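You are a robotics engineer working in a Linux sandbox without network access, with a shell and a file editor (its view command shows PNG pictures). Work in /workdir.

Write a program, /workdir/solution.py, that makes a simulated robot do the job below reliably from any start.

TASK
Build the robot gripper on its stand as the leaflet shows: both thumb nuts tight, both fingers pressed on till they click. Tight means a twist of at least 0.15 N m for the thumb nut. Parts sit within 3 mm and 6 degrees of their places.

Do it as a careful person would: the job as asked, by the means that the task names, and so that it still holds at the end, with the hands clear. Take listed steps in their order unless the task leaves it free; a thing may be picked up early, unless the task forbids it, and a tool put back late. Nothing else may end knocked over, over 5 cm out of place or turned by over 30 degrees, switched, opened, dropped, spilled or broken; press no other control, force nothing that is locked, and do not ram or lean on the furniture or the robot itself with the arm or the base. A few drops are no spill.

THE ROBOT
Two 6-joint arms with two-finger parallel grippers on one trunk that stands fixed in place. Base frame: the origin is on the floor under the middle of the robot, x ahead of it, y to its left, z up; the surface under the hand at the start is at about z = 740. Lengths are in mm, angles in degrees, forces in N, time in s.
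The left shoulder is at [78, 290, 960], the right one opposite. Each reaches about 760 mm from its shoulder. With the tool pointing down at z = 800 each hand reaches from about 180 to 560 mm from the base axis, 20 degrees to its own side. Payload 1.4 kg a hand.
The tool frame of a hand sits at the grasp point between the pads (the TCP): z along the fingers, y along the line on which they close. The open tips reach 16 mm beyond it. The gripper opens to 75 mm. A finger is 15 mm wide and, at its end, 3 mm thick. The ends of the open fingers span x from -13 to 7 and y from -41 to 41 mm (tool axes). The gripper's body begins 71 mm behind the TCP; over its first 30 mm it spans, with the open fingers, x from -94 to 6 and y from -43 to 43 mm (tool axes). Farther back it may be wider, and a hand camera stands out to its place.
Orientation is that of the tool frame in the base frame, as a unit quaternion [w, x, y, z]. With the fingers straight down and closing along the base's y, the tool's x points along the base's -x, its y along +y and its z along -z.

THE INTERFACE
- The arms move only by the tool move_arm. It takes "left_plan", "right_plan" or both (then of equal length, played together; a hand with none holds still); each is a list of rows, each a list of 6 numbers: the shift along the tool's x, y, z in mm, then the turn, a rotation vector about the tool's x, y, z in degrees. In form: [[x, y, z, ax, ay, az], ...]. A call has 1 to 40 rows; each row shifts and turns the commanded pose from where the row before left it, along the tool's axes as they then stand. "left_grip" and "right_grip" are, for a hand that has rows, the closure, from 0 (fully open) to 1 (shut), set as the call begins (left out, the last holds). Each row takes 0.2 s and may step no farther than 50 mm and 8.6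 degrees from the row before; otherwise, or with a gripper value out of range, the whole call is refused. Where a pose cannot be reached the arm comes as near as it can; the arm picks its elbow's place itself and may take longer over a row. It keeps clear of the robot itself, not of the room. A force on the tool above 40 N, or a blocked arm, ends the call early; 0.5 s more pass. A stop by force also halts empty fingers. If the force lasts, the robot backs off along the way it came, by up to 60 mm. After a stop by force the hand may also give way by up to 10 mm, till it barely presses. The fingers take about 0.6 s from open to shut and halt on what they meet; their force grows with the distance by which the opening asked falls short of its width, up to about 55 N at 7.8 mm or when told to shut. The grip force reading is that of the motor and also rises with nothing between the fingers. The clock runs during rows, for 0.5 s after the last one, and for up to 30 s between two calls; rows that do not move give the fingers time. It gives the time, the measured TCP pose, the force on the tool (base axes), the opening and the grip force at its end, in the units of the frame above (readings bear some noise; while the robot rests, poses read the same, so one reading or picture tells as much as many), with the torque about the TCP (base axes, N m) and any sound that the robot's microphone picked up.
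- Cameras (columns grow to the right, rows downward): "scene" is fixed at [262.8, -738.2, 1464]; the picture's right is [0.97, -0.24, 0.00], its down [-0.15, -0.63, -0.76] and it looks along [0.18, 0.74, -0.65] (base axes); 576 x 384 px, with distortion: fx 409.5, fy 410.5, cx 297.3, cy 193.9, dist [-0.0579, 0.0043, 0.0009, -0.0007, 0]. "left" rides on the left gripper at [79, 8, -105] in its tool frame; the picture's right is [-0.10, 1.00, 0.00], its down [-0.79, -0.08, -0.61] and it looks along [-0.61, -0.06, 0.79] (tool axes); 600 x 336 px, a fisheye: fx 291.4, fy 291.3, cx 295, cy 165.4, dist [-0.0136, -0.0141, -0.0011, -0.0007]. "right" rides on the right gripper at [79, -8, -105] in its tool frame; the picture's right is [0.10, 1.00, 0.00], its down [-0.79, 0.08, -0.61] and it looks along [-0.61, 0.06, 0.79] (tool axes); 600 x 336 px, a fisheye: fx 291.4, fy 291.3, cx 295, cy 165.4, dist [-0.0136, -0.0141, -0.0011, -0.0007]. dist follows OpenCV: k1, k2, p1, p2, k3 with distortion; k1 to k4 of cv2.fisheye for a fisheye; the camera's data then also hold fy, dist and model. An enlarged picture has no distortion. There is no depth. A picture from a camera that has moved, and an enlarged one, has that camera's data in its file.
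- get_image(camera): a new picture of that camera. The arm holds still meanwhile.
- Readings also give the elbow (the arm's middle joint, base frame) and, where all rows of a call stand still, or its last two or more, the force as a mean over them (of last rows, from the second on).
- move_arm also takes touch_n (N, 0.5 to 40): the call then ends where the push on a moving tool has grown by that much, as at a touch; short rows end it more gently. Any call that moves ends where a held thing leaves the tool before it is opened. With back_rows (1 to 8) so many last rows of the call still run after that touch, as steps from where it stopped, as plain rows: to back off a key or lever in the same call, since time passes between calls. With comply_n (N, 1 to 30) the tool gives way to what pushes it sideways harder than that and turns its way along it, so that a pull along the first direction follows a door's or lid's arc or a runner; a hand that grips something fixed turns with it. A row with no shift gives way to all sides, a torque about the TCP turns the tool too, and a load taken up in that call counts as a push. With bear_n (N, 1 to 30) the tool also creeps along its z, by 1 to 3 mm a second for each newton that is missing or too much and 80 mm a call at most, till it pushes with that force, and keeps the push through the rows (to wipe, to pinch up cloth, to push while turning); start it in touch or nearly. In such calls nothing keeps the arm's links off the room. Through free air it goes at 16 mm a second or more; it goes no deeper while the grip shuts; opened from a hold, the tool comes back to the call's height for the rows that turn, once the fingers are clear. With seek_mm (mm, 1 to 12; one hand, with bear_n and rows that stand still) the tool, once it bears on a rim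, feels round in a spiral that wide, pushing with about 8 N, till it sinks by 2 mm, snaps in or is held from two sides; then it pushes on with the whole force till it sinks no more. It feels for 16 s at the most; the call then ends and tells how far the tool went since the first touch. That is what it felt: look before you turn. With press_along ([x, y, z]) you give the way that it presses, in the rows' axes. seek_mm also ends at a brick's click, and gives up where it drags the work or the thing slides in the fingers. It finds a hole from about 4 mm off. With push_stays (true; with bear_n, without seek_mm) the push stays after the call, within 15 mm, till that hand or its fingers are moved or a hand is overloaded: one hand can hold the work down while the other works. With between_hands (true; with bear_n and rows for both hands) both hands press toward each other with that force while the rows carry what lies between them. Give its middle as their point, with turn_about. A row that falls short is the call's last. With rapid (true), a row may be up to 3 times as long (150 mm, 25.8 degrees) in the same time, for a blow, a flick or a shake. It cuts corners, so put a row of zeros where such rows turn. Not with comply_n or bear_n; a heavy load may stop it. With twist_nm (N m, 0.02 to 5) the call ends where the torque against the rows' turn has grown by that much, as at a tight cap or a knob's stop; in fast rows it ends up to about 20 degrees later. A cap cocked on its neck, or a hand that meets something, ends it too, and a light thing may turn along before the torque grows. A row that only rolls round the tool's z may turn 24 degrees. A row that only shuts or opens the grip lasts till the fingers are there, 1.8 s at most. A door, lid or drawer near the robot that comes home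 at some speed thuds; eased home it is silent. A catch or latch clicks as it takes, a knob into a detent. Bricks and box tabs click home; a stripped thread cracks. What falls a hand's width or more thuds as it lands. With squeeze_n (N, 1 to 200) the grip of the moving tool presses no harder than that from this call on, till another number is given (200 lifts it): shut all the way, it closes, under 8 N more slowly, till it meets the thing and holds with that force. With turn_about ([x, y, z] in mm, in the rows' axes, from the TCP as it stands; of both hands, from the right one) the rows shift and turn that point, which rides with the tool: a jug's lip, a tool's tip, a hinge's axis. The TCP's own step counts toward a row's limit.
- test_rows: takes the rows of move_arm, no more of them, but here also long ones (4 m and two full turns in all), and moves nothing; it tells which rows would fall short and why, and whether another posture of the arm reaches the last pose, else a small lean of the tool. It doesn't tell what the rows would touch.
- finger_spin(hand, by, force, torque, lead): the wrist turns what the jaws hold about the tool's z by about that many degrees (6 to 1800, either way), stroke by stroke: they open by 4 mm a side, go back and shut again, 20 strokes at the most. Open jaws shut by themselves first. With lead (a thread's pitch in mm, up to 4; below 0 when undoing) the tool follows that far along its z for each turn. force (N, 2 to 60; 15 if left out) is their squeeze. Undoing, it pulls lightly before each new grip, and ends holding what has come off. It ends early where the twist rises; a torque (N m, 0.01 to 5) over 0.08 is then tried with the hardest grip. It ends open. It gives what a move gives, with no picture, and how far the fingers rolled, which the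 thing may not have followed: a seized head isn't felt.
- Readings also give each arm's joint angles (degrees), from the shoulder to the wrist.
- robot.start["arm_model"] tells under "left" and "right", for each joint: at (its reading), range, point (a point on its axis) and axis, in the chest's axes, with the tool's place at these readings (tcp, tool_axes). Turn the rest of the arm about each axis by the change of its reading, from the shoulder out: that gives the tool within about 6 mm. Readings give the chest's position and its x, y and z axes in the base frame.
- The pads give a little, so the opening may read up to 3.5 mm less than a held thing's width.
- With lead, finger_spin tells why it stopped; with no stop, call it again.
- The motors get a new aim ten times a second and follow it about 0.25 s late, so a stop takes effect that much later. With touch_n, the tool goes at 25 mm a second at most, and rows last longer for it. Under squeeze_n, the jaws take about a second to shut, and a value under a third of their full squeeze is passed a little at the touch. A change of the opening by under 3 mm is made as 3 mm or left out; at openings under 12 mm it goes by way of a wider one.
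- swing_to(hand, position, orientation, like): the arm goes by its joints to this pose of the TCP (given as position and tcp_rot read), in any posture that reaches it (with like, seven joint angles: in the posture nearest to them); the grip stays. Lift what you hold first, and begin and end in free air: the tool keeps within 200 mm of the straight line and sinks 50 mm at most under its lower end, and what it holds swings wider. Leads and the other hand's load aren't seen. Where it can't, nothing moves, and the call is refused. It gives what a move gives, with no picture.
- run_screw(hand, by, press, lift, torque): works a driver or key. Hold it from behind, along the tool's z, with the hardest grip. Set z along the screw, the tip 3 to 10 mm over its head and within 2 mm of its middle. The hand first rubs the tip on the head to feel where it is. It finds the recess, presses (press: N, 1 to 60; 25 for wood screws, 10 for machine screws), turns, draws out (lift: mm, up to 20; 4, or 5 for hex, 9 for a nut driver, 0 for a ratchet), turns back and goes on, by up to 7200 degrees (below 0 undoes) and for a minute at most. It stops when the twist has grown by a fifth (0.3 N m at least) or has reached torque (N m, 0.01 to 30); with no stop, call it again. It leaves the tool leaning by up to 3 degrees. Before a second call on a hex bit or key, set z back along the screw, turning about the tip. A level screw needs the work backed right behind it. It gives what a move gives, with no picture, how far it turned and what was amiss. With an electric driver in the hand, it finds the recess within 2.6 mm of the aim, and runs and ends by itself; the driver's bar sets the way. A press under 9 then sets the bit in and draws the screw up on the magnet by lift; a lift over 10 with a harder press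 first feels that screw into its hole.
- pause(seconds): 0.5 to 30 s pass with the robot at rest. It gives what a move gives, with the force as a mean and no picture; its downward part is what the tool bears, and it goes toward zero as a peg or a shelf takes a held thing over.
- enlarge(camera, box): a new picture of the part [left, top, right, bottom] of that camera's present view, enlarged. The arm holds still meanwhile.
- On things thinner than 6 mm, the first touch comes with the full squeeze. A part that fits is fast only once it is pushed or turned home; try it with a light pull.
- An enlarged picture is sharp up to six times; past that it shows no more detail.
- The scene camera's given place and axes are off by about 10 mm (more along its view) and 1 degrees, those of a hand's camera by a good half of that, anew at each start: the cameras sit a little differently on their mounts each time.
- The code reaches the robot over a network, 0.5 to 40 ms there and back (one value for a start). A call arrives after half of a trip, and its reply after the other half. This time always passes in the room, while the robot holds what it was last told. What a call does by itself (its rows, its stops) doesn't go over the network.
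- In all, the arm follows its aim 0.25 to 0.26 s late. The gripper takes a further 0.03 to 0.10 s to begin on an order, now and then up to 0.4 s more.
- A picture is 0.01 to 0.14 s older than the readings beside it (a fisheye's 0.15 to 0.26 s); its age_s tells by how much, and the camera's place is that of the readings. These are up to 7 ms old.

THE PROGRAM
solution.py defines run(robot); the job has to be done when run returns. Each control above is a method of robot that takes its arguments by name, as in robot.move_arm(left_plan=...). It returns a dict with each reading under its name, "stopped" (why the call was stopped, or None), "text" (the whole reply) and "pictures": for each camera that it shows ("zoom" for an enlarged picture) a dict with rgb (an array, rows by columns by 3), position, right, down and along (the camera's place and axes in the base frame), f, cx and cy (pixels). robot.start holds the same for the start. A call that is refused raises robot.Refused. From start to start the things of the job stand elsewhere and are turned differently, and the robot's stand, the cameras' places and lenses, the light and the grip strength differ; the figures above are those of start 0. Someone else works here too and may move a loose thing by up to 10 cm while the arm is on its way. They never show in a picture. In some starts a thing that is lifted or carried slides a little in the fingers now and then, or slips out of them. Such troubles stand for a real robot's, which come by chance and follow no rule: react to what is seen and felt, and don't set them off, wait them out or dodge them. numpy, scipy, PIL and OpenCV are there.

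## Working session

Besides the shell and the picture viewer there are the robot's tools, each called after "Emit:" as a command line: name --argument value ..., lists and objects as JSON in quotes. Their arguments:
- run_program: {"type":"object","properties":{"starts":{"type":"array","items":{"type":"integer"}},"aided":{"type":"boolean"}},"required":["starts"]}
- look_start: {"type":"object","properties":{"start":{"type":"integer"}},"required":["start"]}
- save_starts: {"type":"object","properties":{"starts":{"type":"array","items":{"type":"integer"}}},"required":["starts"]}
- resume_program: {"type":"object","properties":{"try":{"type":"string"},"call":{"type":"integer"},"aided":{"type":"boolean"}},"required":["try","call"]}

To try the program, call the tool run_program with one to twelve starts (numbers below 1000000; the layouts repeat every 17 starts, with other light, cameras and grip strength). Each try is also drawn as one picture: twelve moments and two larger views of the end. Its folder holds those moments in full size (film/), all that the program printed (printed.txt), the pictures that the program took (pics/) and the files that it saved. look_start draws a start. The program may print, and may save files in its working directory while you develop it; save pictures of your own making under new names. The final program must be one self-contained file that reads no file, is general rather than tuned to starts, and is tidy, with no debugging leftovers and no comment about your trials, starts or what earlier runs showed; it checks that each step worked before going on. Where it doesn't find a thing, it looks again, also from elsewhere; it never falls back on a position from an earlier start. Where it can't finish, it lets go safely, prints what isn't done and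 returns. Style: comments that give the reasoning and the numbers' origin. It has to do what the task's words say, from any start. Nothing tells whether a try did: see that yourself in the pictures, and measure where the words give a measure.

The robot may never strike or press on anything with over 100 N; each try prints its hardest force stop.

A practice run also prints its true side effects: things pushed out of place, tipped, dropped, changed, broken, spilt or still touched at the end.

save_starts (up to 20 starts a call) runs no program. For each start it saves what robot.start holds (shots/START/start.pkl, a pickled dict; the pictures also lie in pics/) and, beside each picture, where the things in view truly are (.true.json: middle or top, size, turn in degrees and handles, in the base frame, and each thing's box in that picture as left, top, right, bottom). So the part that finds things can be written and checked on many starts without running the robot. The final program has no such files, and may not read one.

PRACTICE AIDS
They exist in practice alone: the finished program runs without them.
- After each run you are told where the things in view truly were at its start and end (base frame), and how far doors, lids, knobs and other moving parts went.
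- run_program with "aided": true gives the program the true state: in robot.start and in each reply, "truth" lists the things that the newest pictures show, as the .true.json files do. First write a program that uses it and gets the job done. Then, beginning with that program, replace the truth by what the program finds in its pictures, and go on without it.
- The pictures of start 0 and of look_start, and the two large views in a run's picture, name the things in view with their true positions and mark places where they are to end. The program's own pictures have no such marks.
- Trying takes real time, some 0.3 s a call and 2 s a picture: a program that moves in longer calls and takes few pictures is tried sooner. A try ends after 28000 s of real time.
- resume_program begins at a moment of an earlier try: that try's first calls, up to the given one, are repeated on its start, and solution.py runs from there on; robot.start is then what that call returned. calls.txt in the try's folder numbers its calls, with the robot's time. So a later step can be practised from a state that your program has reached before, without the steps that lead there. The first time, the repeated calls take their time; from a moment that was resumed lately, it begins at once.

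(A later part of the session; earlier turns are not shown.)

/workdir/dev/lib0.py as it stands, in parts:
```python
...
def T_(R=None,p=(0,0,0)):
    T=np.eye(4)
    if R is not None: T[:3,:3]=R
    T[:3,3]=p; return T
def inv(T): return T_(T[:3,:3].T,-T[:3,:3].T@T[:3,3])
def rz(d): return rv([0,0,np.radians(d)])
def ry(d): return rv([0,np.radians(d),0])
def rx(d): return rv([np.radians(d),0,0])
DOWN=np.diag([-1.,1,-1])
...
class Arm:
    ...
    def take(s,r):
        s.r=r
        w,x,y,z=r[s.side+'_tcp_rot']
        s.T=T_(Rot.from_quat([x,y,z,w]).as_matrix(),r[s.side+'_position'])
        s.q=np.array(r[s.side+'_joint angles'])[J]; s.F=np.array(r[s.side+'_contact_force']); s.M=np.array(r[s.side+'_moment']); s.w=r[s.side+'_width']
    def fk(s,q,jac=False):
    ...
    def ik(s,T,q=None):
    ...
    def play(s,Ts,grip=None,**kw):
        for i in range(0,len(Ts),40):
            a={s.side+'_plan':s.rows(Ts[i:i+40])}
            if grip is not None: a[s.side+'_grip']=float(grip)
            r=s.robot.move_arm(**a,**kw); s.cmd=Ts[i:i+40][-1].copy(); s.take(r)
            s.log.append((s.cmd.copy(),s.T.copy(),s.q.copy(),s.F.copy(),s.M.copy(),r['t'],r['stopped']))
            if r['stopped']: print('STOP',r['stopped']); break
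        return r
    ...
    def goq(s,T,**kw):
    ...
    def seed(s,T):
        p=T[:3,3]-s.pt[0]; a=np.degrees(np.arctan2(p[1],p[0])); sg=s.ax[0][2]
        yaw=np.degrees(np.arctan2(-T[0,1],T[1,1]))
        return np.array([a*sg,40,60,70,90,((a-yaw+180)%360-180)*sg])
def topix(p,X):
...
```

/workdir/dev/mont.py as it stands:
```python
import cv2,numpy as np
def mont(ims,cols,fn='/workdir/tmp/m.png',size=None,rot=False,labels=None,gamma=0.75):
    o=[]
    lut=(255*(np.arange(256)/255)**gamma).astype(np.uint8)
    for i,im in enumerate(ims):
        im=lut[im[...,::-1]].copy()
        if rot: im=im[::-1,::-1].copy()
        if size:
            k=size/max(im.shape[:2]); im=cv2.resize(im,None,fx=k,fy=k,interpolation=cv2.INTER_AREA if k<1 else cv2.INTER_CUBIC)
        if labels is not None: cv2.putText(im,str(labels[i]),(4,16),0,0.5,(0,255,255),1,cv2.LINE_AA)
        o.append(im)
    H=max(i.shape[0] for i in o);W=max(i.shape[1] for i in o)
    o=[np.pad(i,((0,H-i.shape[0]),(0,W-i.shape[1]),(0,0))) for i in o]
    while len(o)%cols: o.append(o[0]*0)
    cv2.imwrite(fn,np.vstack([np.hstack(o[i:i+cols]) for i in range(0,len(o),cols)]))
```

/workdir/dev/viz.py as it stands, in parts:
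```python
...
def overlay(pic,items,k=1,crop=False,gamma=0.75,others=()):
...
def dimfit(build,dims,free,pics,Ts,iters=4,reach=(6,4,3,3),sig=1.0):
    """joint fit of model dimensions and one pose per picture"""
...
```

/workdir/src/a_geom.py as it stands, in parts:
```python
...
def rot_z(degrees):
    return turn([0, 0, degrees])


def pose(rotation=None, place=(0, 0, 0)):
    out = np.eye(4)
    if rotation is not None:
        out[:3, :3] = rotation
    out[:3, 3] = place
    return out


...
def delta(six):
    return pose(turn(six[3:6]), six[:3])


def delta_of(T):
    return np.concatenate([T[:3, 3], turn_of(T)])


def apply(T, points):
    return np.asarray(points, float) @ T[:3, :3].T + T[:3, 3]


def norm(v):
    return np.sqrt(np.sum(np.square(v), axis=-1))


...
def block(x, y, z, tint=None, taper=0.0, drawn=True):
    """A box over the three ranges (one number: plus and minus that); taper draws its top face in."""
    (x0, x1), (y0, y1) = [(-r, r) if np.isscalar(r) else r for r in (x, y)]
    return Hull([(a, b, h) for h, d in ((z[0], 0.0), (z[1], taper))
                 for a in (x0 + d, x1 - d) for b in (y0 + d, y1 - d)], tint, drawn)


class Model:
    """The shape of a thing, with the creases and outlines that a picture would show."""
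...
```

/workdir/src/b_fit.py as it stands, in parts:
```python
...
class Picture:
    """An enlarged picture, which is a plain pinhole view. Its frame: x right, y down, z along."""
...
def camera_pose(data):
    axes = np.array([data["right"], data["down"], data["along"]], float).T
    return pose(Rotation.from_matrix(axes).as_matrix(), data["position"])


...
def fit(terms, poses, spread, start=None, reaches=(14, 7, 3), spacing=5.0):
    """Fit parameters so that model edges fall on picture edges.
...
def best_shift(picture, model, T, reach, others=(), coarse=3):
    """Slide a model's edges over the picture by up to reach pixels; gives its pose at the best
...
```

```bash
cd /workdir; cat > dev/pm.py <<'EOF'
from viz import *
class G:
    def __init__(s,d): s.__dict__.update(d)
STAND=dict(pu=75,pv=45,pz=6,ou=65,ov=35,orr=4.5,oz=8.5,pr=26,zb0=28,zb=34,bu=72,bv=28,tu=68.5,tv=24.5,zs=37,zs0=35.8,tt=1.2,su=62,sr=3,zt0=114.5,zt=116,st=1.8,zth=105,
  ro=19,ri=15.8,zr=47,cu=32,co=10.8,ci=8.6,zc=45,xu=-32,xw=4.5,xl=20.8,xiw=1.6,xil=17.8,zx=47,mv=-58,mw=11.6,mi=7.7,zm=44,za=30,za0=27,aw=11.6)
def stand(d):
    g=G(d)
    P=[block(g.pu,g.pv,(0,g.pz),'blue'),Rod(0,0,g.pr,g.pz,g.zb0,'steel'),block(g.bu,g.bv,(g.zb0,g.zb),'steel'),block(g.tu,g.tv,(g.zb,g.zs0),'steel'),block(g.tu,g.tv,(g.zs0,g.zs),'steel',g.tt),
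       Rod(0,0,g.ro,g.zs,g.zr,'steel'),Rod(g.cu,0,g.co,g.zs,g.zc,'black'),block((g.xu-g.xw,g.xu+g.xw),g.xl,(g.zs,g.zx),'black'),
       block(g.mw,(g.mv-g.mw,g.mv+g.mw),(g.za,g.zm),'steel'),block(g.mw,(g.mv-g.mw,-g.bv+3),(g.za0,g.za),'steel')]
    P+=[Rod(a*g.ou,b*g.ov,g.orr,g.pz,g.oz,'steel') for a in(-1,1) for b in(-1,1)]
    for a in(-1,1): P+=[Rod(a*g.su,0,g.sr,g.zs,g.zth,'steel'),Rod(a*g.su,0,g.sr,g.zth,g.zt0,'bright'),Rod(a*g.su,0,g.sr,g.zt0,g.zt,'bright',g.st)]
    H=[Rod(0,0,g.ri,g.zs,g.zr),Rod(g.cu,0,g.ci,g.zs,g.zc),block((g.xu-g.xiw,g.xu+g.xiw),g.xil,(g.zs,g.zx)),block(g.mi,(g.mv-g.mi,g.mv+g.mi),(g.za,g.zm))]
    return Model(P,H)
EOF
cat > tmp/f1.py <<'EOF'
import sys; sys.path.insert(0,'dev')
from pm import *
import time
sh=pickle.load(open('runs/006_start10/shots.pkl','rb'))
pics=[Picture(sh[i][1]) for i in (0,1,2)]; Ts=pickle.load(open('tmp/standT.pkl','rb'))
m=stand(STAND)
for i,p in enumerate(pics):
    t=time.time(); f=fit([(p,m,None)],lambda v:[Ts[i]@delta(v)],[10]*3+[3]*3); print(f.values,f.spread,f.share,f.counts,time.time()-t); Ts[i]=Ts[i]@delta(f.values)
d,Ts=dimfit(stand,STAND,[k for k in STAND if k not in('bu','bv','zb','aw')],pics,Ts,reach=(3,))
m=stand(d)
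mont([overlay(p,[(m,T)],crop=900)[::-1,::-1] for p,T in zip(pics[:2],Ts)],2,gamma=1)
EOF
python3 tmp/f1.py
```

```text
[ 0.44 -1.77  2.44 -0.3   0.38  0.23] [0.16 0.18 0.25 0.17 0.14 0.1 ] 0.5919085824555 [1359] 0.2409677505493164
[-0.25 -1.05  1.82 -0.61  0.05  0.17] [0.12 0.14 0.25 0.13 0.14 0.08] 0.7402075267089278 [1380] 0.05551767349243164
[ 1.48 -0.32  2.01  0.    0.    0.15] [0.28 0.12 0.29 0.11 0.14 0.09] 0.6163180468744139 [1086] 0.049478769302368164
pu=74.81(0.13) pv=44.70(0.10) pz=5.97(0.19) ou=64.14(0.17) ov=35.05(0.17) orr=4.60(0.11) oz=9.23(0.32) pr=25.14(0.84) zb0=27.21(0.23) tu=68.41(0.12) tv=24.00(0.07) zs=37.60(0.17) zs0=35.68(0.16) tt=1.28(0.10) su=61.24(0.13) sr=2.93(0.07) zt0=113.84(0.40) zt=115.10(0.43) st=1.87(0.31) zth=102.62(0.33) ro=19.10(0.10) ri=15.49(0.12) zr=47.63(0.21) cu=32.04(0.15) co=10.81(0.11) ci=8.57(0.15) zc=45.45(0.26) xu=-32.12(0.14) xw=4.10(0.13) xl=20.37(0.25) xiw=1.69(0.16) xil=17.50(0.56) zx=48.29(0.29) mv=-58.13(0.13) mw=11.59(0.08) mi=7.79(0.10) zm=44.03(0.27) za=29.98(0.36) za0=29.26(0.36)
```

View /workdir/tmp/m.png

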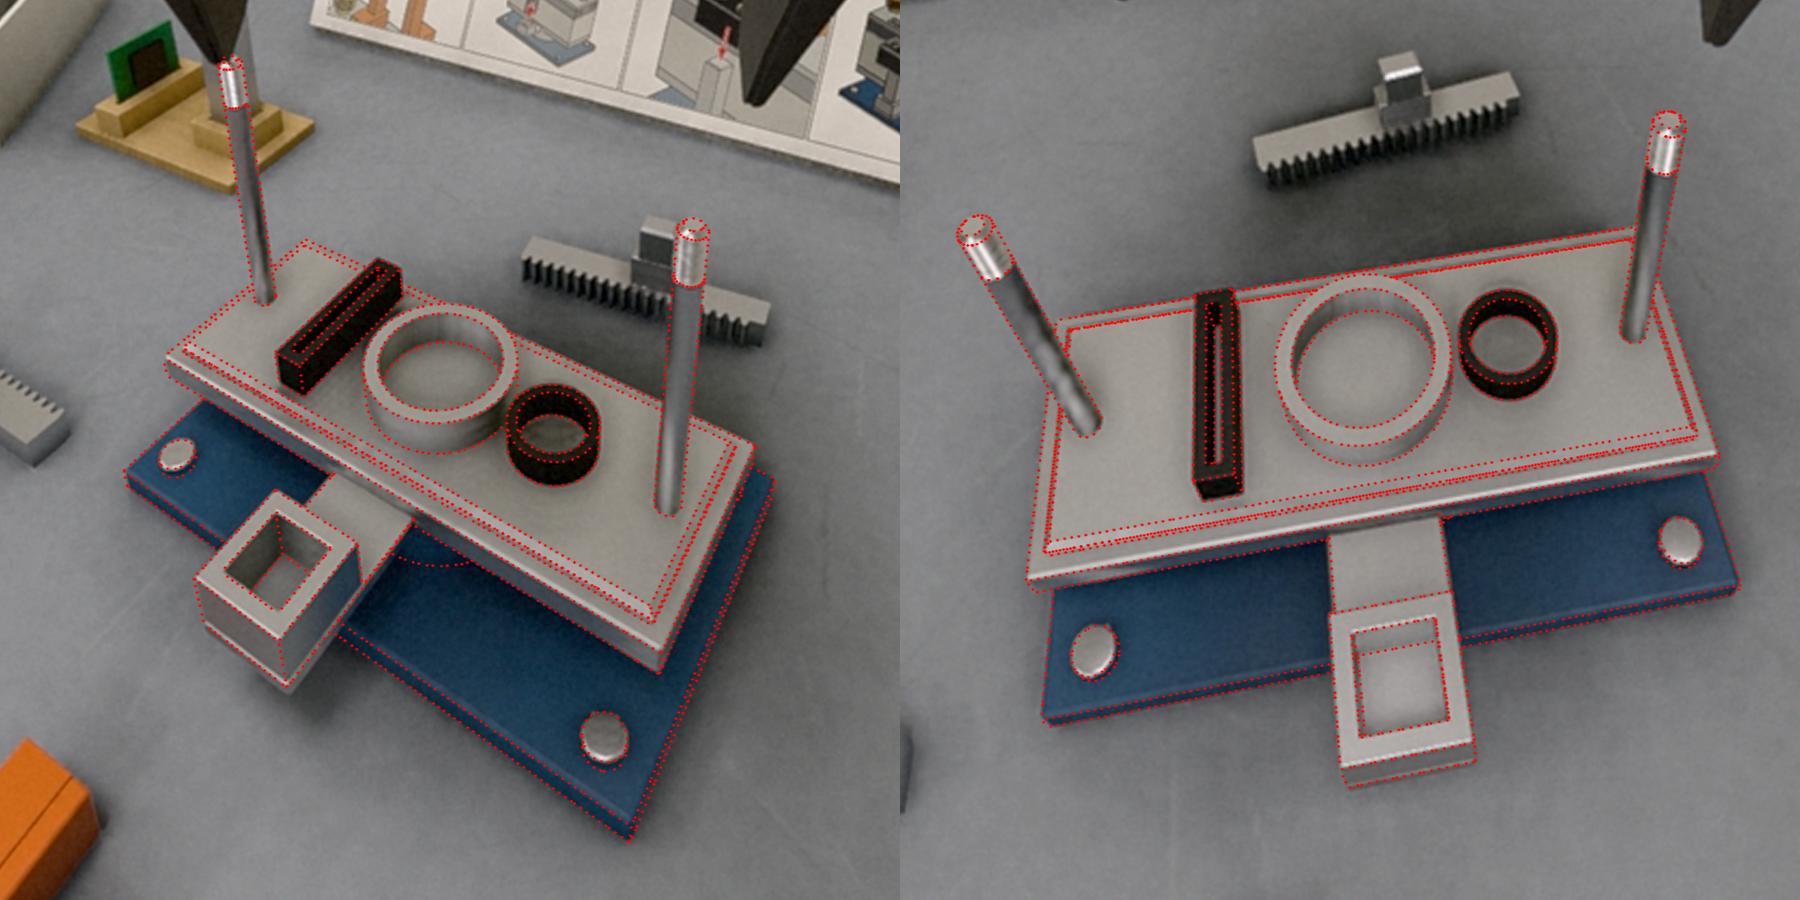

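```bash
cd /workdir; cat > solution.py <<'EOF'
import sys,json; sys.path.insert(0,'/workdir/dev')
from lib0 import *
def run(robot):
    rng=np.random.default_rng(1)
    shots=[]; C=np.array([470,-52,790.])
    L=Arm(robot,'left');R=Arm(robot,'right')
    def snap(a,tag,h0=85):
        a.play([a.cmd]*1)
        cam=a.T@np.array([79,8 if a.side=='left' else -8,-105,1]); p=dict(robot.start['pictures'][a.side])
        T0=Arm(robot,a.side).T; D=a.T@inv(T0)
        p['position']=cam[:3]
        for k in('right','down','along'): p[k]=D[:3,:3]@p[k]
        d=np.linalg.norm(C-p['position']); u,v=topix(p,C)[0]; h=np.arctan(h0/d)*291+8
        z=robot.enlarge(camera=a.side,box=[max(0,u-h),max(0,v-h),min(600,u+h),min(336,v+h)])['pictures']['zoom']
        shots.append(dict(side=a.side,tag=tag,z=z,T=a.T.copy(),q=a.q.copy(),cmd=a.cmd.copy(),F=a.F,M=a.M,w=a.w))
    L.goq(T_(DOWN,(300,350,980)))
    for a in (R,L):
        n=0; poses=[]
        while len(poses)<22:
            az=rng.uniform(-110,110); tilt=rng.uniform(-10,42); dist=rng.uniform(165,270)
            Rm=rz(az)@ry(-tilt)@rx(rng.uniform(-15,15))@rz(rng.uniform(-20,20))@DOWN
            e=np.radians(rng.uniform(12,30)); cam=np.array([79,0,-105]); d=np.array([-np.sin(e),0,np.cos(e)])
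            T=T_(Rm,C-Rm@(cam+dist*d)); q,ok=a.ik(T,a.seed(T))
            if ok and T[2,3]>885 and T[0,3]<530 and (T@np.r_[cam,1])[2]>900 and (q>a.rng[:,0]+4).all() and (q<a.rng[:,1]-4).all(): poses.append((q[5],T))
        poses.sort(key=lambda t:t[0])
        for _,T in poses:
            a.goq(T); snap(a,'far')
        T=poses[11][1]; a.goq(T); q,_=a.ik(T)
        for j in range(6):
            for sg in (1,-1):
                a.play([a.fk(q+sg*3*np.eye(6)[j])]*2+[T]*2); snap(a,f'back{j}{sg}')
        a.goq(T_(DOWN,(400,350 if a is L else -350,940)))
        for g in (0,0.3,0.6,0.9):
            a.play([a.cmd]*5,grip=g)
            for b in ([140,30,460,336],[190,70,410,250]):
                z=robot.enlarge(camera=a.side,box=b)['pictures']['zoom']; shots.append(dict(side=a.side,tag='fing',z=z,T=a.T.copy(),w=a.w))
        a.play([a.cmd],grip=0)
    pickle.dump(shots,open('shots.pkl','wb'))
EOF
```

```text
(no output)
```

Emit:
run_program --starts '[10,27]'

```text
start 10: the program ran to its end; ended at 171 s after 235 calls; force stops 0; side effects: none; picture: runs/007_start10/film.png
truly, at the start (base frame, mm): gear motor middle [358.0, -232.0, 769.0], turned -120.0 degrees; driver board middle [549.0, 171.0, 764.0], turned -87.0 degrees; capacitor middle [326.0, 110.0, 755.0], turned -106.0 degrees; gripper shell middle [542.0, 272.0, 763.0], turned 34.0 degrees; guide deck middle [321.0, 278.0, 748.0], turned 111.0 degrees; brass pinion middle [282.0, 39.0, 750.0], turned -92.0 degrees; slotted cover middle [519.0, -314.0, 761.0], turned -73.0 degrees; toothed rack middle [416.0, 99.0, 757.0], turned -89.0 degrees; finger pad middle [350.0, -371.0, 753.0], turned 30.0 degrees; toothed rack middle [557.0, -59.0, 757.0], turned 98.0 degrees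; finger pad middle [554.0, -453.0, 753.0], turned -90.0 degrees; camera mast middle [551.0, 120.0, 776.0], turned -87.0 degrees; wrist camera middle [272.0, -429.0, 752.0], turned 126.0 degrees; thumb nut middle [414.0, -339.0, 749.0], turned -4.0 degrees; gripper finger middle [251.0, -350.0, 748.0], turned 13.0 degrees; thumb nut middle [297.0, -153.0, 749.0], turned -134.0 degrees
truly, at the end (base frame, mm): gear motor middle [358.0, -232.0, 769.0], turned -120.0 degrees; driver board middle [549.0, 171.0, 764.0], turned -87.0 degrees; capacitor middle [326.0, 110.0, 755.0], turned -106.0 degrees; gripper shell middle [542.0, 272.0, 763.0], turned 34.0 degrees; guide deck middle [321.0, 278.0, 748.0], turned 111.0 degrees; brass pinion middle [282.0, 39.0, 750.0], turned -92.0 degrees; slotted cover middle [519.0, -314.0, 761.0], turned -73.0 degrees; toothed rack middle [416.0, 99.0, 757.0], turned -89.0 degrees; finger pad middle [350.0, -371.0, 753.0], turned 30.0 degrees; toothed rack middle [557.0, -59.0, 757.0], turned 98.0 degrees; finger pad middle [554.0, -453.0, 753.0], turned -90.0 degrees; camera mast middle [551.0, 120.0, 776.0], turned -87.0 degrees; wrist camera middle [272.0, -429.0, 752.0], turned 126.0 degrees; thumb nut middle [414.0, -339.0, 749.0], turned -4.0 degrees; gripper finger middle [251.0, -350.0, 748.0], turned 13.0 degrees; thumb nut middle [297.0, -153.0, 749.0], turned -134.0 degrees

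start 27: the program ran to its end; ended at 165 s after 235 calls; force stops 0; side effects: none; picture: runs/007_start27/film.png
truly, at the start (base frame, mm): gear motor middle [358.0, -232.0, 769.0], turned -120.0 degrees; driver board middle [549.0, 171.0, 764.0], turned -87.0 degrees; capacitor middle [326.0, 110.0, 755.0], turned -106.0 degrees; gripper shell middle [542.0, 272.0, 763.0], turned 34.0 degrees; guide deck middle [321.0, 278.0, 748.0], turned 111.0 degrees; brass pinion middle [282.0, 39.0, 750.0], turned -92.0 degrees; slotted cover middle [519.0, -314.0, 761.0], turned -73.0 degrees; toothed rack middle [416.0, 99.0, 757.0], turned -89.0 degrees; finger pad middle [350.0, -371.0, 753.0], turned 30.0 degrees; toothed rack middle [557.0, -59.0, 757.0], turned 98.0 degrees; finger pad middle [554.0, -453.0, 753.0], turned -90.0 degrees; camera mast middle [551.0, 120.0, 776.0], turned -87.0 degrees; wrist camera middle [272.0, -429.0, 752.0], turned 126.0 degrees; thumb nut middle [414.0, -339.0, 749.0], turned -4.0 degrees; gripper finger middle [251.0, -350.0, 748.0], turned 13.0 degrees; thumb nut middle [297.0, -153.0, 749.0], turned -134.0 degrees
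truly, at the end (base frame, mm): gear motor middle [358.0, -232.0, 769.0], turned -120.0 degrees; driver board middle [549.0, 171.0, 764.0], turned -87.0 degrees; capacitor middle [326.0, 110.0, 755.0], turned -106.0 degrees; gripper shell middle [542.0, 272.0, 763.0], turned 34.0 degrees; guide deck middle [321.0, 278.0, 748.0], turned 111.0 degrees; brass pinion middle [282.0, 39.0, 750.0], turned -92.0 degrees; slotted cover middle [519.0, -314.0, 761.0], turned -73.0 degrees; toothed rack middle [416.0, 99.0, 757.0], turned -89.0 degrees; finger pad middle [350.0, -371.0, 753.0], turned 30.0 degrees; toothed rack middle [557.0, -59.0, 757.0], turned 98.0 degrees; finger pad middle [554.0, -453.0, 753.0], turned -90.0 degrees; camera mast middle [551.0, 120.0, 776.0], turned -87.0 degrees; wrist camera middle [272.0, -429.0, 752.0], turned 126.0 degrees; thumb nut middle [414.0, -339.0, 749.0], turned -4.0 degrees; gripper finger middle [251.0, -350.0, 748.0], turned 13.0 degrees; thumb nut middle [297.0, -153.0, 749.0], turned -134.0 degrees
```

```bash
cd /workdir; cat > tmp/f2.py <<'EOF'
import sys; sys.path.insert(0,'dev')
from pm import *
import time
STAND.update(zb0=27.5,zt=115.5,zth=103,zr=47.3,zs=37.3,zc=45.3,zx=47.5,su=61.5,ou=64.5,oz=9,xw=4.3,xl=20.5,tv=24.2)
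m=stand(STAND); S=pose(rot_z(-90),(470,-52,740))
def acquire(p,m,T0):
    best=None
    for a in (-6,-3,0,3,6):
        T,s=best_shift(p,m,T0@pose(rot_z(a)),p.f*0.12,coarse=4)
        f=fit([(p,m,None)],lambda v:[T@delta(v)],[10]*3+[4]*3,reaches=(20,14,7,4,3))
        if best is None or f.share>best[1].share: best=(T@delta(f.values),f)
    return best
for s in (10,27):
    sh=pickle.load(open(f'runs/007_start{s}/shots.pkl','rb'))
    o=[]
    for x in sh:
        if x['tag']=='fing': continue
        p=Picture(x['z']); T,f=acquire(p,m,inv(p.told)@S); x['fit']=T; x['share']=f.share; o.append(round(f.share,2))
    print(o)
    pickle.dump(sh,open(f'tmp/cal{s}.pkl','wb'))
EOF
time python3 tmp/f2.py
cat > tmp/f3.py <<'EOF'
import sys; sys.path.insert(0,'dev')
from pm import *
STAND.update(zb0=27.5,zt=115.5,zth=103,zr=47.3,zs=37.3,zc=45.3,zx=47.5,su=61.5,ou=64.5,oz=9,xw=4.3,xl=20.5,tv=24.2)
for s in (10,27):
    sh=[x for x in pickle.load(open(f'tmp/cal{s}.pkl','rb')) if x['tag']=='far' and x['share']>0.5][::2]
    pics=[Picture(x['z']) for x in sh]
    d,Ts=dimfit(stand,STAND,[k for k in STAND if k not in('bu','zb','aw')],pics,[x['fit'] for x in sh],reach=(4,3))
m=stand(d); i=np.argsort([norm(T[:3,3]) for T in Ts])[:2]
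mont([overlay(pics[k],[(m,Ts[k])],crop=900)[::-1,::-1] for k in i],2,gamma=1)
EOF
time python3 tmp/f3.py
```

```text
[0.66, 0.68, 0.66, 0.67, 0.66, 0.74, 0.64, 0.74, 0.73, 0.75, 0.76, 0.75, 0.66, 0.72, 0.81, 0.8, 0.78, 0.85, 0.78, 0.87, 0.8, 0.79, 0.76, 0.76, 0.69, 0.77, 0.75, 0.76, 0.76, 0.76, 0.75, 0.75, 0.75, 0.75, 0.71, 0.69, 0.65, 0.68, 0.72, 0.72, 0.77, 0.73, 0.74, 0.78, 0.82, 0.73, 0.82, 0.8, 0.68, 0.75, 0.75, 0.74, 0.7, 0.69, 0.8, 0.77, 0.72, 0.73, 0.73, 0.76, 0.76, 0.75, 0.77, 0.76, 0.76, 0.76, 0.77, 0.76]
[0.69, 0.7, 0.68, 0.69, 0.7, 0.75, 0.67, 0.77, 0.74, 0.75, 0.73, 0.78, 0.72, 0.75, 0.83, 0.83, 0.81, 0.85, 0.78, 0.85, 0.83, 0.83, 0.78, 0.77, 0.74, 0.76, 0.76, 0.77, 0.78, 0.77, 0.76, 0.76, 0.77, 0.77, 0.63, 0.58, 0.53, 0.59, 0.59, 0.61, 0.64, 0.66, 0.63, 0.7, 0.71, 0.62, 0.68, 0.68, 0.59, 0.69, 0.68, 0.68, 0.63, 0.61, 0.75, 0.7, 0.63, 0.65, 0.64, 0.67, 0.66, 0.66, 0.67, 0.66, 0.67, 0.67, 0.67, 0.66]
pu=74.92(0.03) pv=44.93(0.02) pz=5.82(0.04) ou=64.19(0.04) ov=35.09(0.04) orr=4.72(0.02) oz=9.12(0.06) pr=25.53(0.08) zb0=27.07(0.04) bv=27.96(0.01) tu=68.52(0.02) tv=24.49(0.01) zs=37.69(0.03) zs0=36.20(0.03) tt=1.57(0.02) su=61.12(0.02) sr=2.93(0.01) zt0=114.19(0.09) zt=115.54(0.09) st=1.95(0.05) zth=102.93(0.07) ro=19.02(0.02) ri=15.56(0.02) zr=47.67(0.04) cu=32.05(0.03) co=10.88(0.02) ci=8.54(0.03) zc=45.51(0.04) xu=-32.05(0.02) xw=4.18(0.02) xl=20.45(0.04) xiw=1.53(0.02) xil=17.65(0.10) zx=48.40(0.05) mv=-58.12(0.03) mw=11.58(0.01) mi=7.80(0.02) zm=44.30(0.05) za=30.29(0.07) za0=26.54(0.07)
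pu=74.93(0.03) pv=44.89(0.02) pz=5.75(0.04) ou=64.24(0.04) ov=35.11(0.04) orr=4.69(0.03) oz=9.13(0.07) pr=25.57(0.08) zb0=27.02(0.05) bv=27.95(0.01) tu=68.59(0.02) tv=24.50(0.01) zs=37.69(0.03) zs0=36.20(0.03) tt=1.59(0.02) su=61.17(0.03) sr=2.91(0.01) zt0=114.11(0.10) zt=115.52(0.09) st=1.95(0.05) zth=102.90(0.08) ro=19.03(0.02) ri=15.56(0.02) zr=47.65(0.04) cu=32.07(0.03) co=10.87(0.02) ci=8.55(0.03) zc=45.47(0.05) xu=-32.06(0.02) xw=4.17(0.02) xl=20.45(0.04) xiw=1.57(0.02) xil=17.69(0.10) zx=48.41(0.05) mv=-58.14(0.03) mw=11.55(0.01) mi=7.82(0.02) zm=44.26(0.05) za=30.30(0.08) za0=26.46(0.08)
real	1m6.251s
user	1m5.564s
sys	0m0.695s

real	1m27.403s
user	1m33.215s
sys	0m2.309s
```

View /workdir/tmp/m.png

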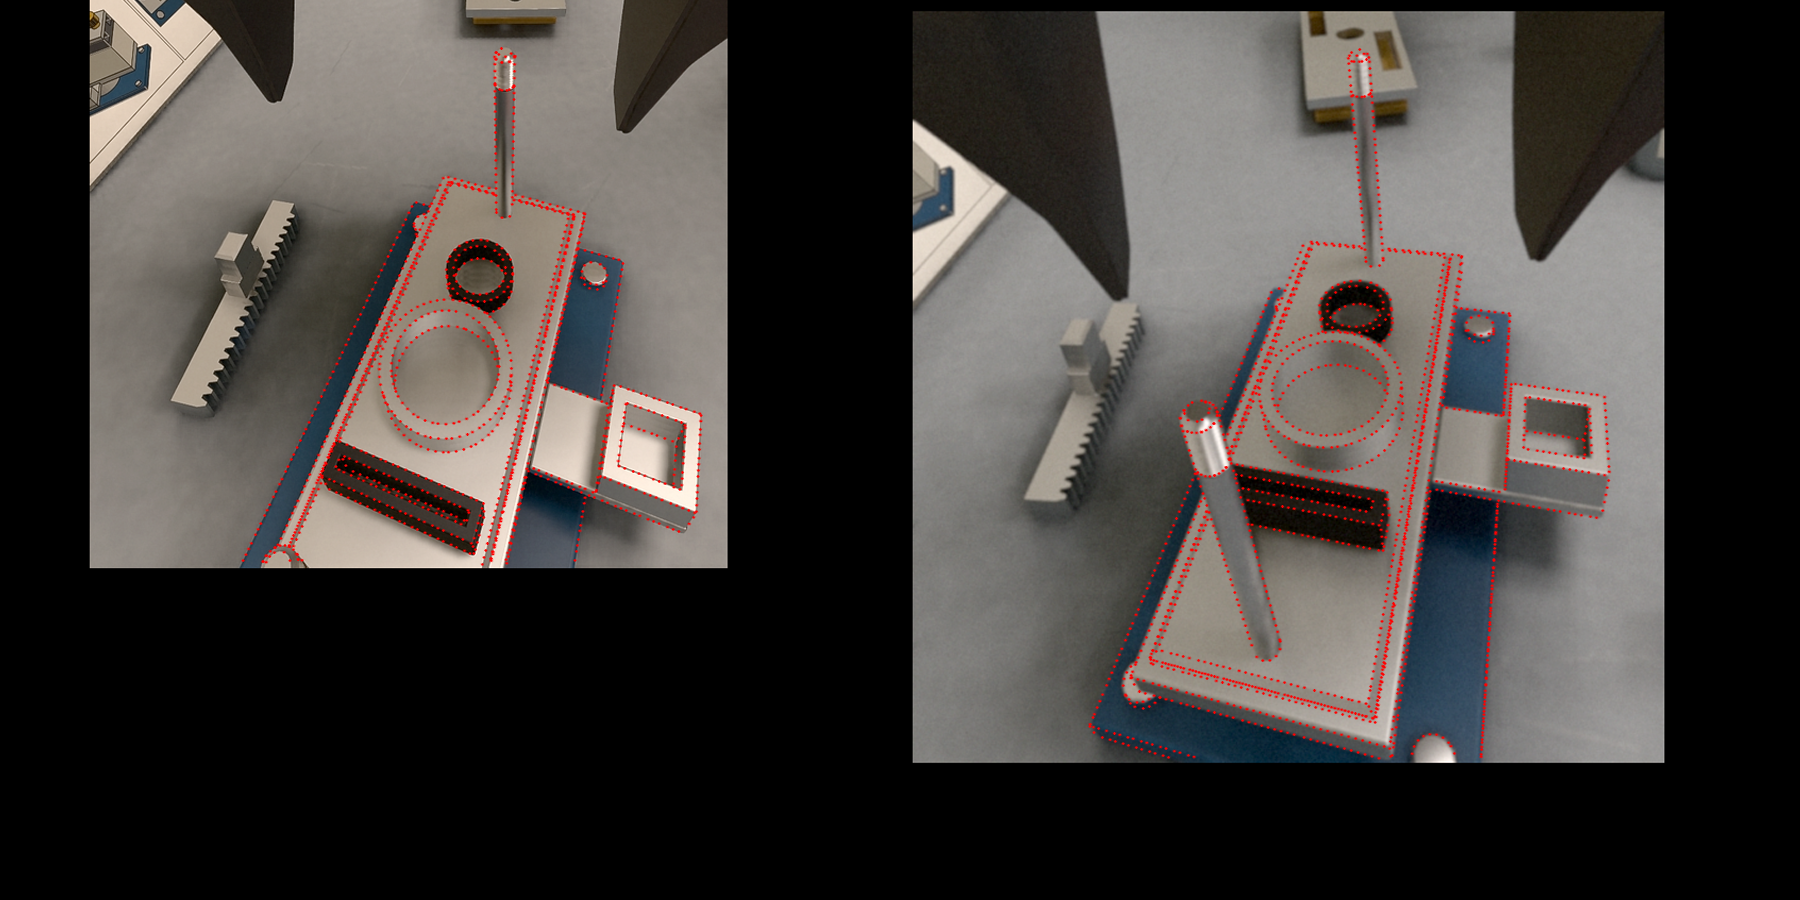

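```bash
cd /workdir; cat >> dev/pm.py <<'EOF'
STAND=dict(pu=74.92,pv=44.91,pz=5.8,ou=64.2,ov=35.1,orr=4.7,oz=9.12,pr=25.55,zb0=27.05,zb=34,bu=72,bv=27.96,tu=68.55,tv=24.5,zs=37.69,zs0=36.2,tt=1.58,su=61.14,sr=2.92,zt0=114.15,zt=115.53,st=1.95,zth=102.92,
  ro=19.02,ri=15.56,zr=47.66,cu=32.06,co=10.87,ci=8.54,zc=45.5,xu=-32.06,xw=4.18,xl=20.45,xiw=1.55,xil=17.67,zx=48.4,mv=-58.13,mw=11.57,mi=7.81,zm=44.28,za=30.3,za0=26.5)
STAND={k:v/1.002 for k,v in STAND.items()}
EOF
cat > tmp/f4.py <<'EOF'
import sys; sys.path.insert(0,'dev')
from pm import *
print({k:round(v,2) for k,v in STAND.items()})
m=stand(STAND)
for s in (10,27):
    sh=pickle.load(open(f'tmp/cal{s}.pkl','rb'))
    for x in sh:
        if x['tag']=='fing': continue
        p=Picture(x['z']); T=x['fit']; f=fit([(p,m,None)],lambda v:[T@delta(v)],[10]*3+[4]*3,reaches=(7,4,3,3)); x['fit']=T@delta(f.values); x['cov']=f.covariance; x['told']=p.told; x['z']=None
    pickle.dump([x for x in sh if x['tag']!='fing'],open(f'tmp/calb{s}.pkl','wb'))
EOF
python3 tmp/f4.py
cat > tmp/f5.py <<'EOF'
import sys; sys.path.insert(0,'dev')
from pm import *
import lib0
from scipy.optimize import least_squares
class R: start=pickle.load(open('shots/10/start.pkl','rb'))
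arms={s:lib0.Arm(R,s) for s in('left','right')}
CAM={s:inv(a.T)@camera_pose(R.start['pictures'][s]) for s,a in arms.items()}
def grav(a,q):
    # lever arms of gravity about each joint for a unit mass at the hand
    T,J=a.fk(q,True); c=apply(T,[-40,0,-110]); ax=J[3:].T; 
    v=J[:3].T*180/np.pi+np.cross(ax,c-T[:3,3]); return -v[:,2]/300
for s in (10,27):
    sh=pickle.load(open(f'tmp/calb{s}.pkl','rb'))
    for side in arms:
        a=arms[side]; X=[x for x in sh if x['side']==side]
        cam=[inv(x['T'])@x['told'] for x in X]; print(s,side,'mount',np.mean([delta_of(inv(CAM[side])@c) for c in cam],0),np.std([delta_of(inv(CAM[side])@c) for c in cam],0))
        M=cam[0]@delta(np.mean([delta_of(inv(cam[0])@c) for c in cam],0))
        for x in X: x['qq']=a.ik(x['told']@inv(M),x['q'])[0]; x['g']=grav(a,x['qq']); x['dq']=a.ik(x['cmd'],x['q'])[0]-x['qq']
        def res(v,use):
            S=pose(rot_z(-90),(470,-52,740))@delta([v[0],v[1],v[2],0,0,v[3]]); r=[]
            for x in X:
                q=x['qq']+v[10:16]*use[0]+v[16:22]*x['g']*use[1]+v[22:28]*x['dq']*use[2]+use[3]*v[28:34]*(x['qq']-X[0]['qq'])/100
                Tc=a.fk(q)@M@delta(v[4:10]); r.append(delta_of(inv(x['fit'])@inv(Tc)@S)*[1,1,1,3,3,3])
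            return np.r_[np.ravel(r),v*0.02]
        for use in [(0,0,0,0),(1,0,0,0),(1,1,0,0),(1,1,1,0),(1,1,1,1)]:
            r=least_squares(res,np.zeros(34),args=(use,)); e=r.fun[:-34].reshape(-1,6)/[1,1,1,3,3,3]
            print(' ',use,'far',e[:22].std(0),'back',e[22:].std(0))
            if use[1]: print('     ',r.x[:4],r.x[4:10],r.x[10:16],r.x[16:22],r.x[22:28],r.x[28:34])
EOF
python3 tmp/f5.py
```

```text
{'pu': 74.77, 'pv': 44.82, 'pz': 5.79, 'ou': 64.07, 'ov': 35.03, 'orr': 4.69, 'oz': 9.1, 'pr': 25.5, 'zb0': 27.0, 'zb': 33.93, 'bu': 71.86, 'bv': 27.9, 'tu': 68.41, 'tv': 24.45, 'zs': 37.61, 'zs0': 36.13, 'tt': 1.58, 'su': 61.02, 'sr': 2.91, 'zt0': 113.92, 'zt': 115.3, 'st': 1.95, 'zth': 102.71, 'ro': 18.98, 'ri': 15.53, 'zr': 47.56, 'cu': 32.0, 'co': 10.85, 'ci': 8.52, 'zc': 45.41, 'xu': -32.0, 'xw': 4.17, 'xl': 20.41, 'xiw': 1.55, 'xil': 17.63, 'zx': 48.3, 'mv': -58.01, 'mw': 11.55, 'mi': 7.79, 'zm': 44.19, 'za': 30.24, 'za0': 26.45}
10 left mount [ 0.18  0.    0.07  0.02 -0.02  0.1 ] [0.54 0.43 0.4  0.04 0.05 0.05]
  (0, 0, 0, 0) far [1.23 1.45 1.88 1.34 0.82 0.48] back [0.53 0.53 0.3  0.03 0.05 0.08]
  (1, 0, 0, 0) far [0.96 0.83 0.78 0.1  0.1  0.17] back [0.58 0.63 0.63 0.03 0.04 0.08]
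  (1, 1, 0, 0) far [0.95 0.86 0.77 0.09 0.08 0.16] back [0.58 0.65 0.55 0.03 0.04 0.08]
      [-11.23 -13.26  10.73   0.55] [-0.07 -8.04  0.32 -0.17 -0.92  0.02] [-0.43 -1.24  2.48  2.91  0.59 -1.  ] [-0.    0.43 -2.43  3.22  2.4  15.02] [0. 0. 0. 0. 0. 0.] [0. 0. 0. 0. 0. 0.]
  (1, 1, 1, 0) far [0.64 0.38 0.63 0.08 0.08 0.11] back [0.35 0.39 0.15 0.04 0.02 0.05]
      [-11.95 -14.08  16.01   0.52] [-0.15 -6.56 -0.66 -0.23 -1.    0.18] [-0.46 -2.26  2.76  3.33  0.49 -0.92] [ 0.    0.84 -2.88  4.21  1.39 -1.68] [-0.6  -0.05 -0.03 -0.03 -0.13 -0.08] [0. 0. 0. 0. 0. 0.]
  (1, 1, 1, 1) far [0.53 0.34 0.57 0.07 0.09 0.12] back [0.35 0.34 0.15 0.06 0.03 0.05]
      [-11.96 -14.04  13.72   0.46] [-0.1  -6.47 -1.01 -0.02 -1.01  0.14] [-0.44  1.58 -0.09  3.12  0.3  -1.03] [-0.   -1.62  0.9  -1.56 20.94  1.12] [-0.62 -0.07 -0.04 -0.02 -0.13 -0.06] [ 0.08  1.33 -1.13 -1.53  5.96  0.02]
10 right mount [ 0.38 -0.01 -0.24  0.05  0.02 -0.06] [0.44 0.53 0.61 0.04 0.06 0.06]
  (0, 0, 0, 0) far [0.83 0.84 1.43 0.65 0.28 0.19] back [0.47 0.33 0.34 0.06 0.03 0.06]
  (1, 0, 0, 0) far [0.57 0.55 0.55 0.13 0.13 0.13] back [0.46 0.32 0.31 0.06 0.04 0.06]
  (1, 1, 0, 0) far [0.55 0.51 0.52 0.11 0.11 0.12] back [0.46 0.32 0.31 0.06 0.04 0.06]
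      [-1.8   2.43  1.7  -0.8 ] [ 0.91 -2.45  0.5  -0.37 -0.62  0.98] [-1.63 -0.38  0.15 -0.75 -1.17  3.03] [ -0.     0.13   0.25   1.21   2.51 -23.28] [0. 0. 0. 0. 0. 0.] [0. 0. 0. 0. 0. 0.]
  (1, 1, 1, 0) far [0.35 0.4  0.44 0.08 0.08 0.1 ] back [0.42 0.21 0.14 0.04 0.05 0.04]
      [-1.61  2.11  4.11 -0.89] [ 0.9  -1.91 -0.15 -0.37 -0.7   1.05] [-1.56 -1.26 -0.36 -0.46 -1.15  3.09] [  0.     0.68   0.58   1.35   1.05 -16.27] [-0.33 -0.06 -0.05 -0.06 -0.12 -0.14] [0. 0. 0. 0. 0. 0.]
  (1, 1, 1, 1) far [0.33 0.36 0.44 0.08 0.09 0.09] back [0.42 0.21 0.14 0.04 0.05 0.04]
      [-0.81  0.81  5.12 -0.85] [ 0.87 -2.48  0.22 -0.31 -0.71  1.05] [-1.58 -2.98  1.84 -0.48 -1.33  2.96] [ 0.    1.61 -1.43  2.63  7.03  1.53] [-0.32 -0.06 -0.06 -0.06 -0.12 -0.16] [ 0.72 -0.78  0.04 -0.05  1.91  0.08]
27 left mount [ 0.34 -0.4  -0.45  0.03 -0.1   0.06] [0.4  0.41 0.41 0.07 0.05 0.05]
  (0, 0, 0, 0) far [1.29 1.37 1.8  1.38 0.84 0.5 ] back [0.5  0.62 0.36 0.06 0.06 0.08]
  (1, 0, 0, 0) far [0.91 0.9  0.69 0.12 0.11 0.17] back [0.54 0.73 0.69 0.07 0.04 0.08]
  (1, 1, 0, 0) far [0.91 0.92 0.68 0.1  0.1  0.16] back [0.54 0.73 0.63 0.07 0.04 0.09]
      [-11.52 -13.52   8.35   0.41] [ 1.87  4.94 -0.84 -0.37  0.7  -0.72] [-0.48 -0.91  2.07  2.72  0.67 -2.69] [-0.    0.37 -1.86  2.2   2.5  16.81] [0. 0. 0. 0. 0. 0.] [0. 0. 0. 0. 0. 0.]
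  (1, 1, 1, 0) far [0.45 0.51 0.43 0.08 0.08 0.12] back [0.47 0.46 0.16 0.02 0.03 0.06]
      [-12.12 -14.27  13.27   0.44] [ 1.79  6.92 -2.76 -0.4   0.67 -0.63] [-0.53 -1.4   2.58  3.1   0.62 -2.64] [-0.    0.56 -2.59  2.2   1.73  7.06] [-0.52 -0.05  0.02 -0.03 -0.09 -0.07] [0. 0. 0. 0. 0. 0.]
  (1, 1, 1, 1) far [0.47 0.5  0.39 0.08 0.08 0.13] back [0.46 0.45 0.16 0.02 0.04 0.05]
      [-12.86 -15.12  16.46   0.43] [ 1.76  7.69 -3.6  -0.31  0.69 -0.68] [-0.52 -0.73  1.91  3.45  0.55 -2.59] [ 0.   -0.11 -1.64 -0.92  8.81 -6.83] [-0.52 -0.05  0.02 -0.02 -0.1  -0.05] [-0.09  0.1  -0.83 -1.43  2.2  -0.12]
27 right mount [ 0.67 -0.4  -0.52  0.09 -0.04 -0.05] [0.57 0.47 0.44 0.07 0.06 0.05]
  (0, 0, 0, 0) far [1.03 0.85 1.47 0.69 0.31 0.2 ] back [0.35 0.42 0.36 0.04 0.06 0.08]
  (1, 0, 0, 0) far [0.76 0.58 0.5  0.1  0.12 0.14] back [0.32 0.43 0.31 0.04 0.06 0.08]
  (1, 1, 0, 0) far [0.75 0.55 0.49 0.08 0.1  0.14] back [0.32 0.42 0.3  0.04 0.06 0.08]
      [-2.13  2.88  0.57 -1.  ] [ 1.44  4.46  1.78 -0.21 -0.17  0.22] [-1.69  0.19 -0.03 -1.03 -1.21  3.71] [  0.    -0.1    0.36   1.     1.37 -25.14] [0. 0. 0. 0. 0. 0.] [0. 0. 0. 0. 0. 0.]
  (1, 1, 1, 0) far [0.41 0.32 0.44 0.06 0.08 0.08] back [0.47 0.42 0.11 0.04 0.08 0.07]
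      [-1.85  2.43  3.42 -1.04] [ 1.41  5.25  0.6  -0.21 -0.24  0.3 ] [-1.64 -0.55 -0.63 -0.72 -1.19  3.73] [-0.    0.37  0.77  0.9  -0.01 -6.58] [-0.45 -0.04 -0.04 -0.06 -0.13 -0.19] [0. 0. 0. 0. 0. 0.]
  (1, 1, 1, 1) far [0.42 0.3  0.42 0.06 0.08 0.08] back [0.48 0.39 0.12 0.03 0.08 0.07]
      [-1.22  1.37  4.6  -1.06] [ 1.4   5.1   0.66 -0.19 -0.23  0.28] [-1.66 -2.68  2.12 -0.86 -1.24  3.75] [-0.    1.72 -1.92  3.11  1.66 -2.4 ] [-0.45 -0.04 -0.04 -0.06 -0.13 -0.19] [ 0.45 -1.44 -0.1   0.16  0.6   0.01]
```

```bash
cd /workdir; cat > solution.py <<'EOF'
import sys,json; sys.path.insert(0,'/workdir/dev')
from lib0 import *
def run(robot):
    shots=[]
    L=Arm(robot,'left');R=Arm(robot,'right')
    L.goq(T_(DOWN,(300,400,980)))
    Rm=rz(-90)@ry(-52)@DOWN; Tl=T_(Rm,(300,130,900)); L.goq(Tl)
    def snap(tag,C,h0):
        R.play([R.cmd]*2); L.take(R.r)
        p=robot.get_image(camera='left')['pictures']['left']
        d=np.linalg.norm(C-p['position']); u,v=topix(p,C)[0]; h=np.arctan(h0/d)*291+8
        z=robot.enlarge(camera='left',box=[max(0,u-h),max(0,v-h),min(600,u+h),min(336,v+h)])['pictures']['zoom']
        shots.append(dict(tag=tag,z=z,TR=R.T.copy(),TL=L.T.copy(),w=R.w,qR=R.q,qL=L.q))
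    for yaw in (-70,-35,0,45,90,135):
        T=T_(rz(yaw)@DOWN,(300,-130,850)); R.goq(T)
        snap(f'y{yaw}',(R.T@[-10,0,-70,1])[:3],125)
        if yaw in(0,90):
            snap(f'tip{yaw}',(R.T@[0,0,-15,1])[:3],55)
            R.play([R.cmd]*4,grip=0.7); snap(f'shut{yaw}',(R.T@[0,0,-15,1])[:3],55); R.play([R.cmd]*4,grip=0)
    pickle.dump(shots,open('shots.pkl','wb'))
EOF
python3 -c "
import sys,pickle; sys.path.insert(0,'dev')
from mont import *
sh=[x for x in pickle.load(open('runs/007_start10/shots.pkl','rb')) if x['tag']=='fing']
mont([sh[i]['z']['rgb'] for i in (0,4,3,8,12,15)],3,rot=True,labels=[(sh[i]['side'],sh[i]['w']) for i in (0,4,3,8,12,15)],gamma=0.55)
"
```

```text
(no output)
```

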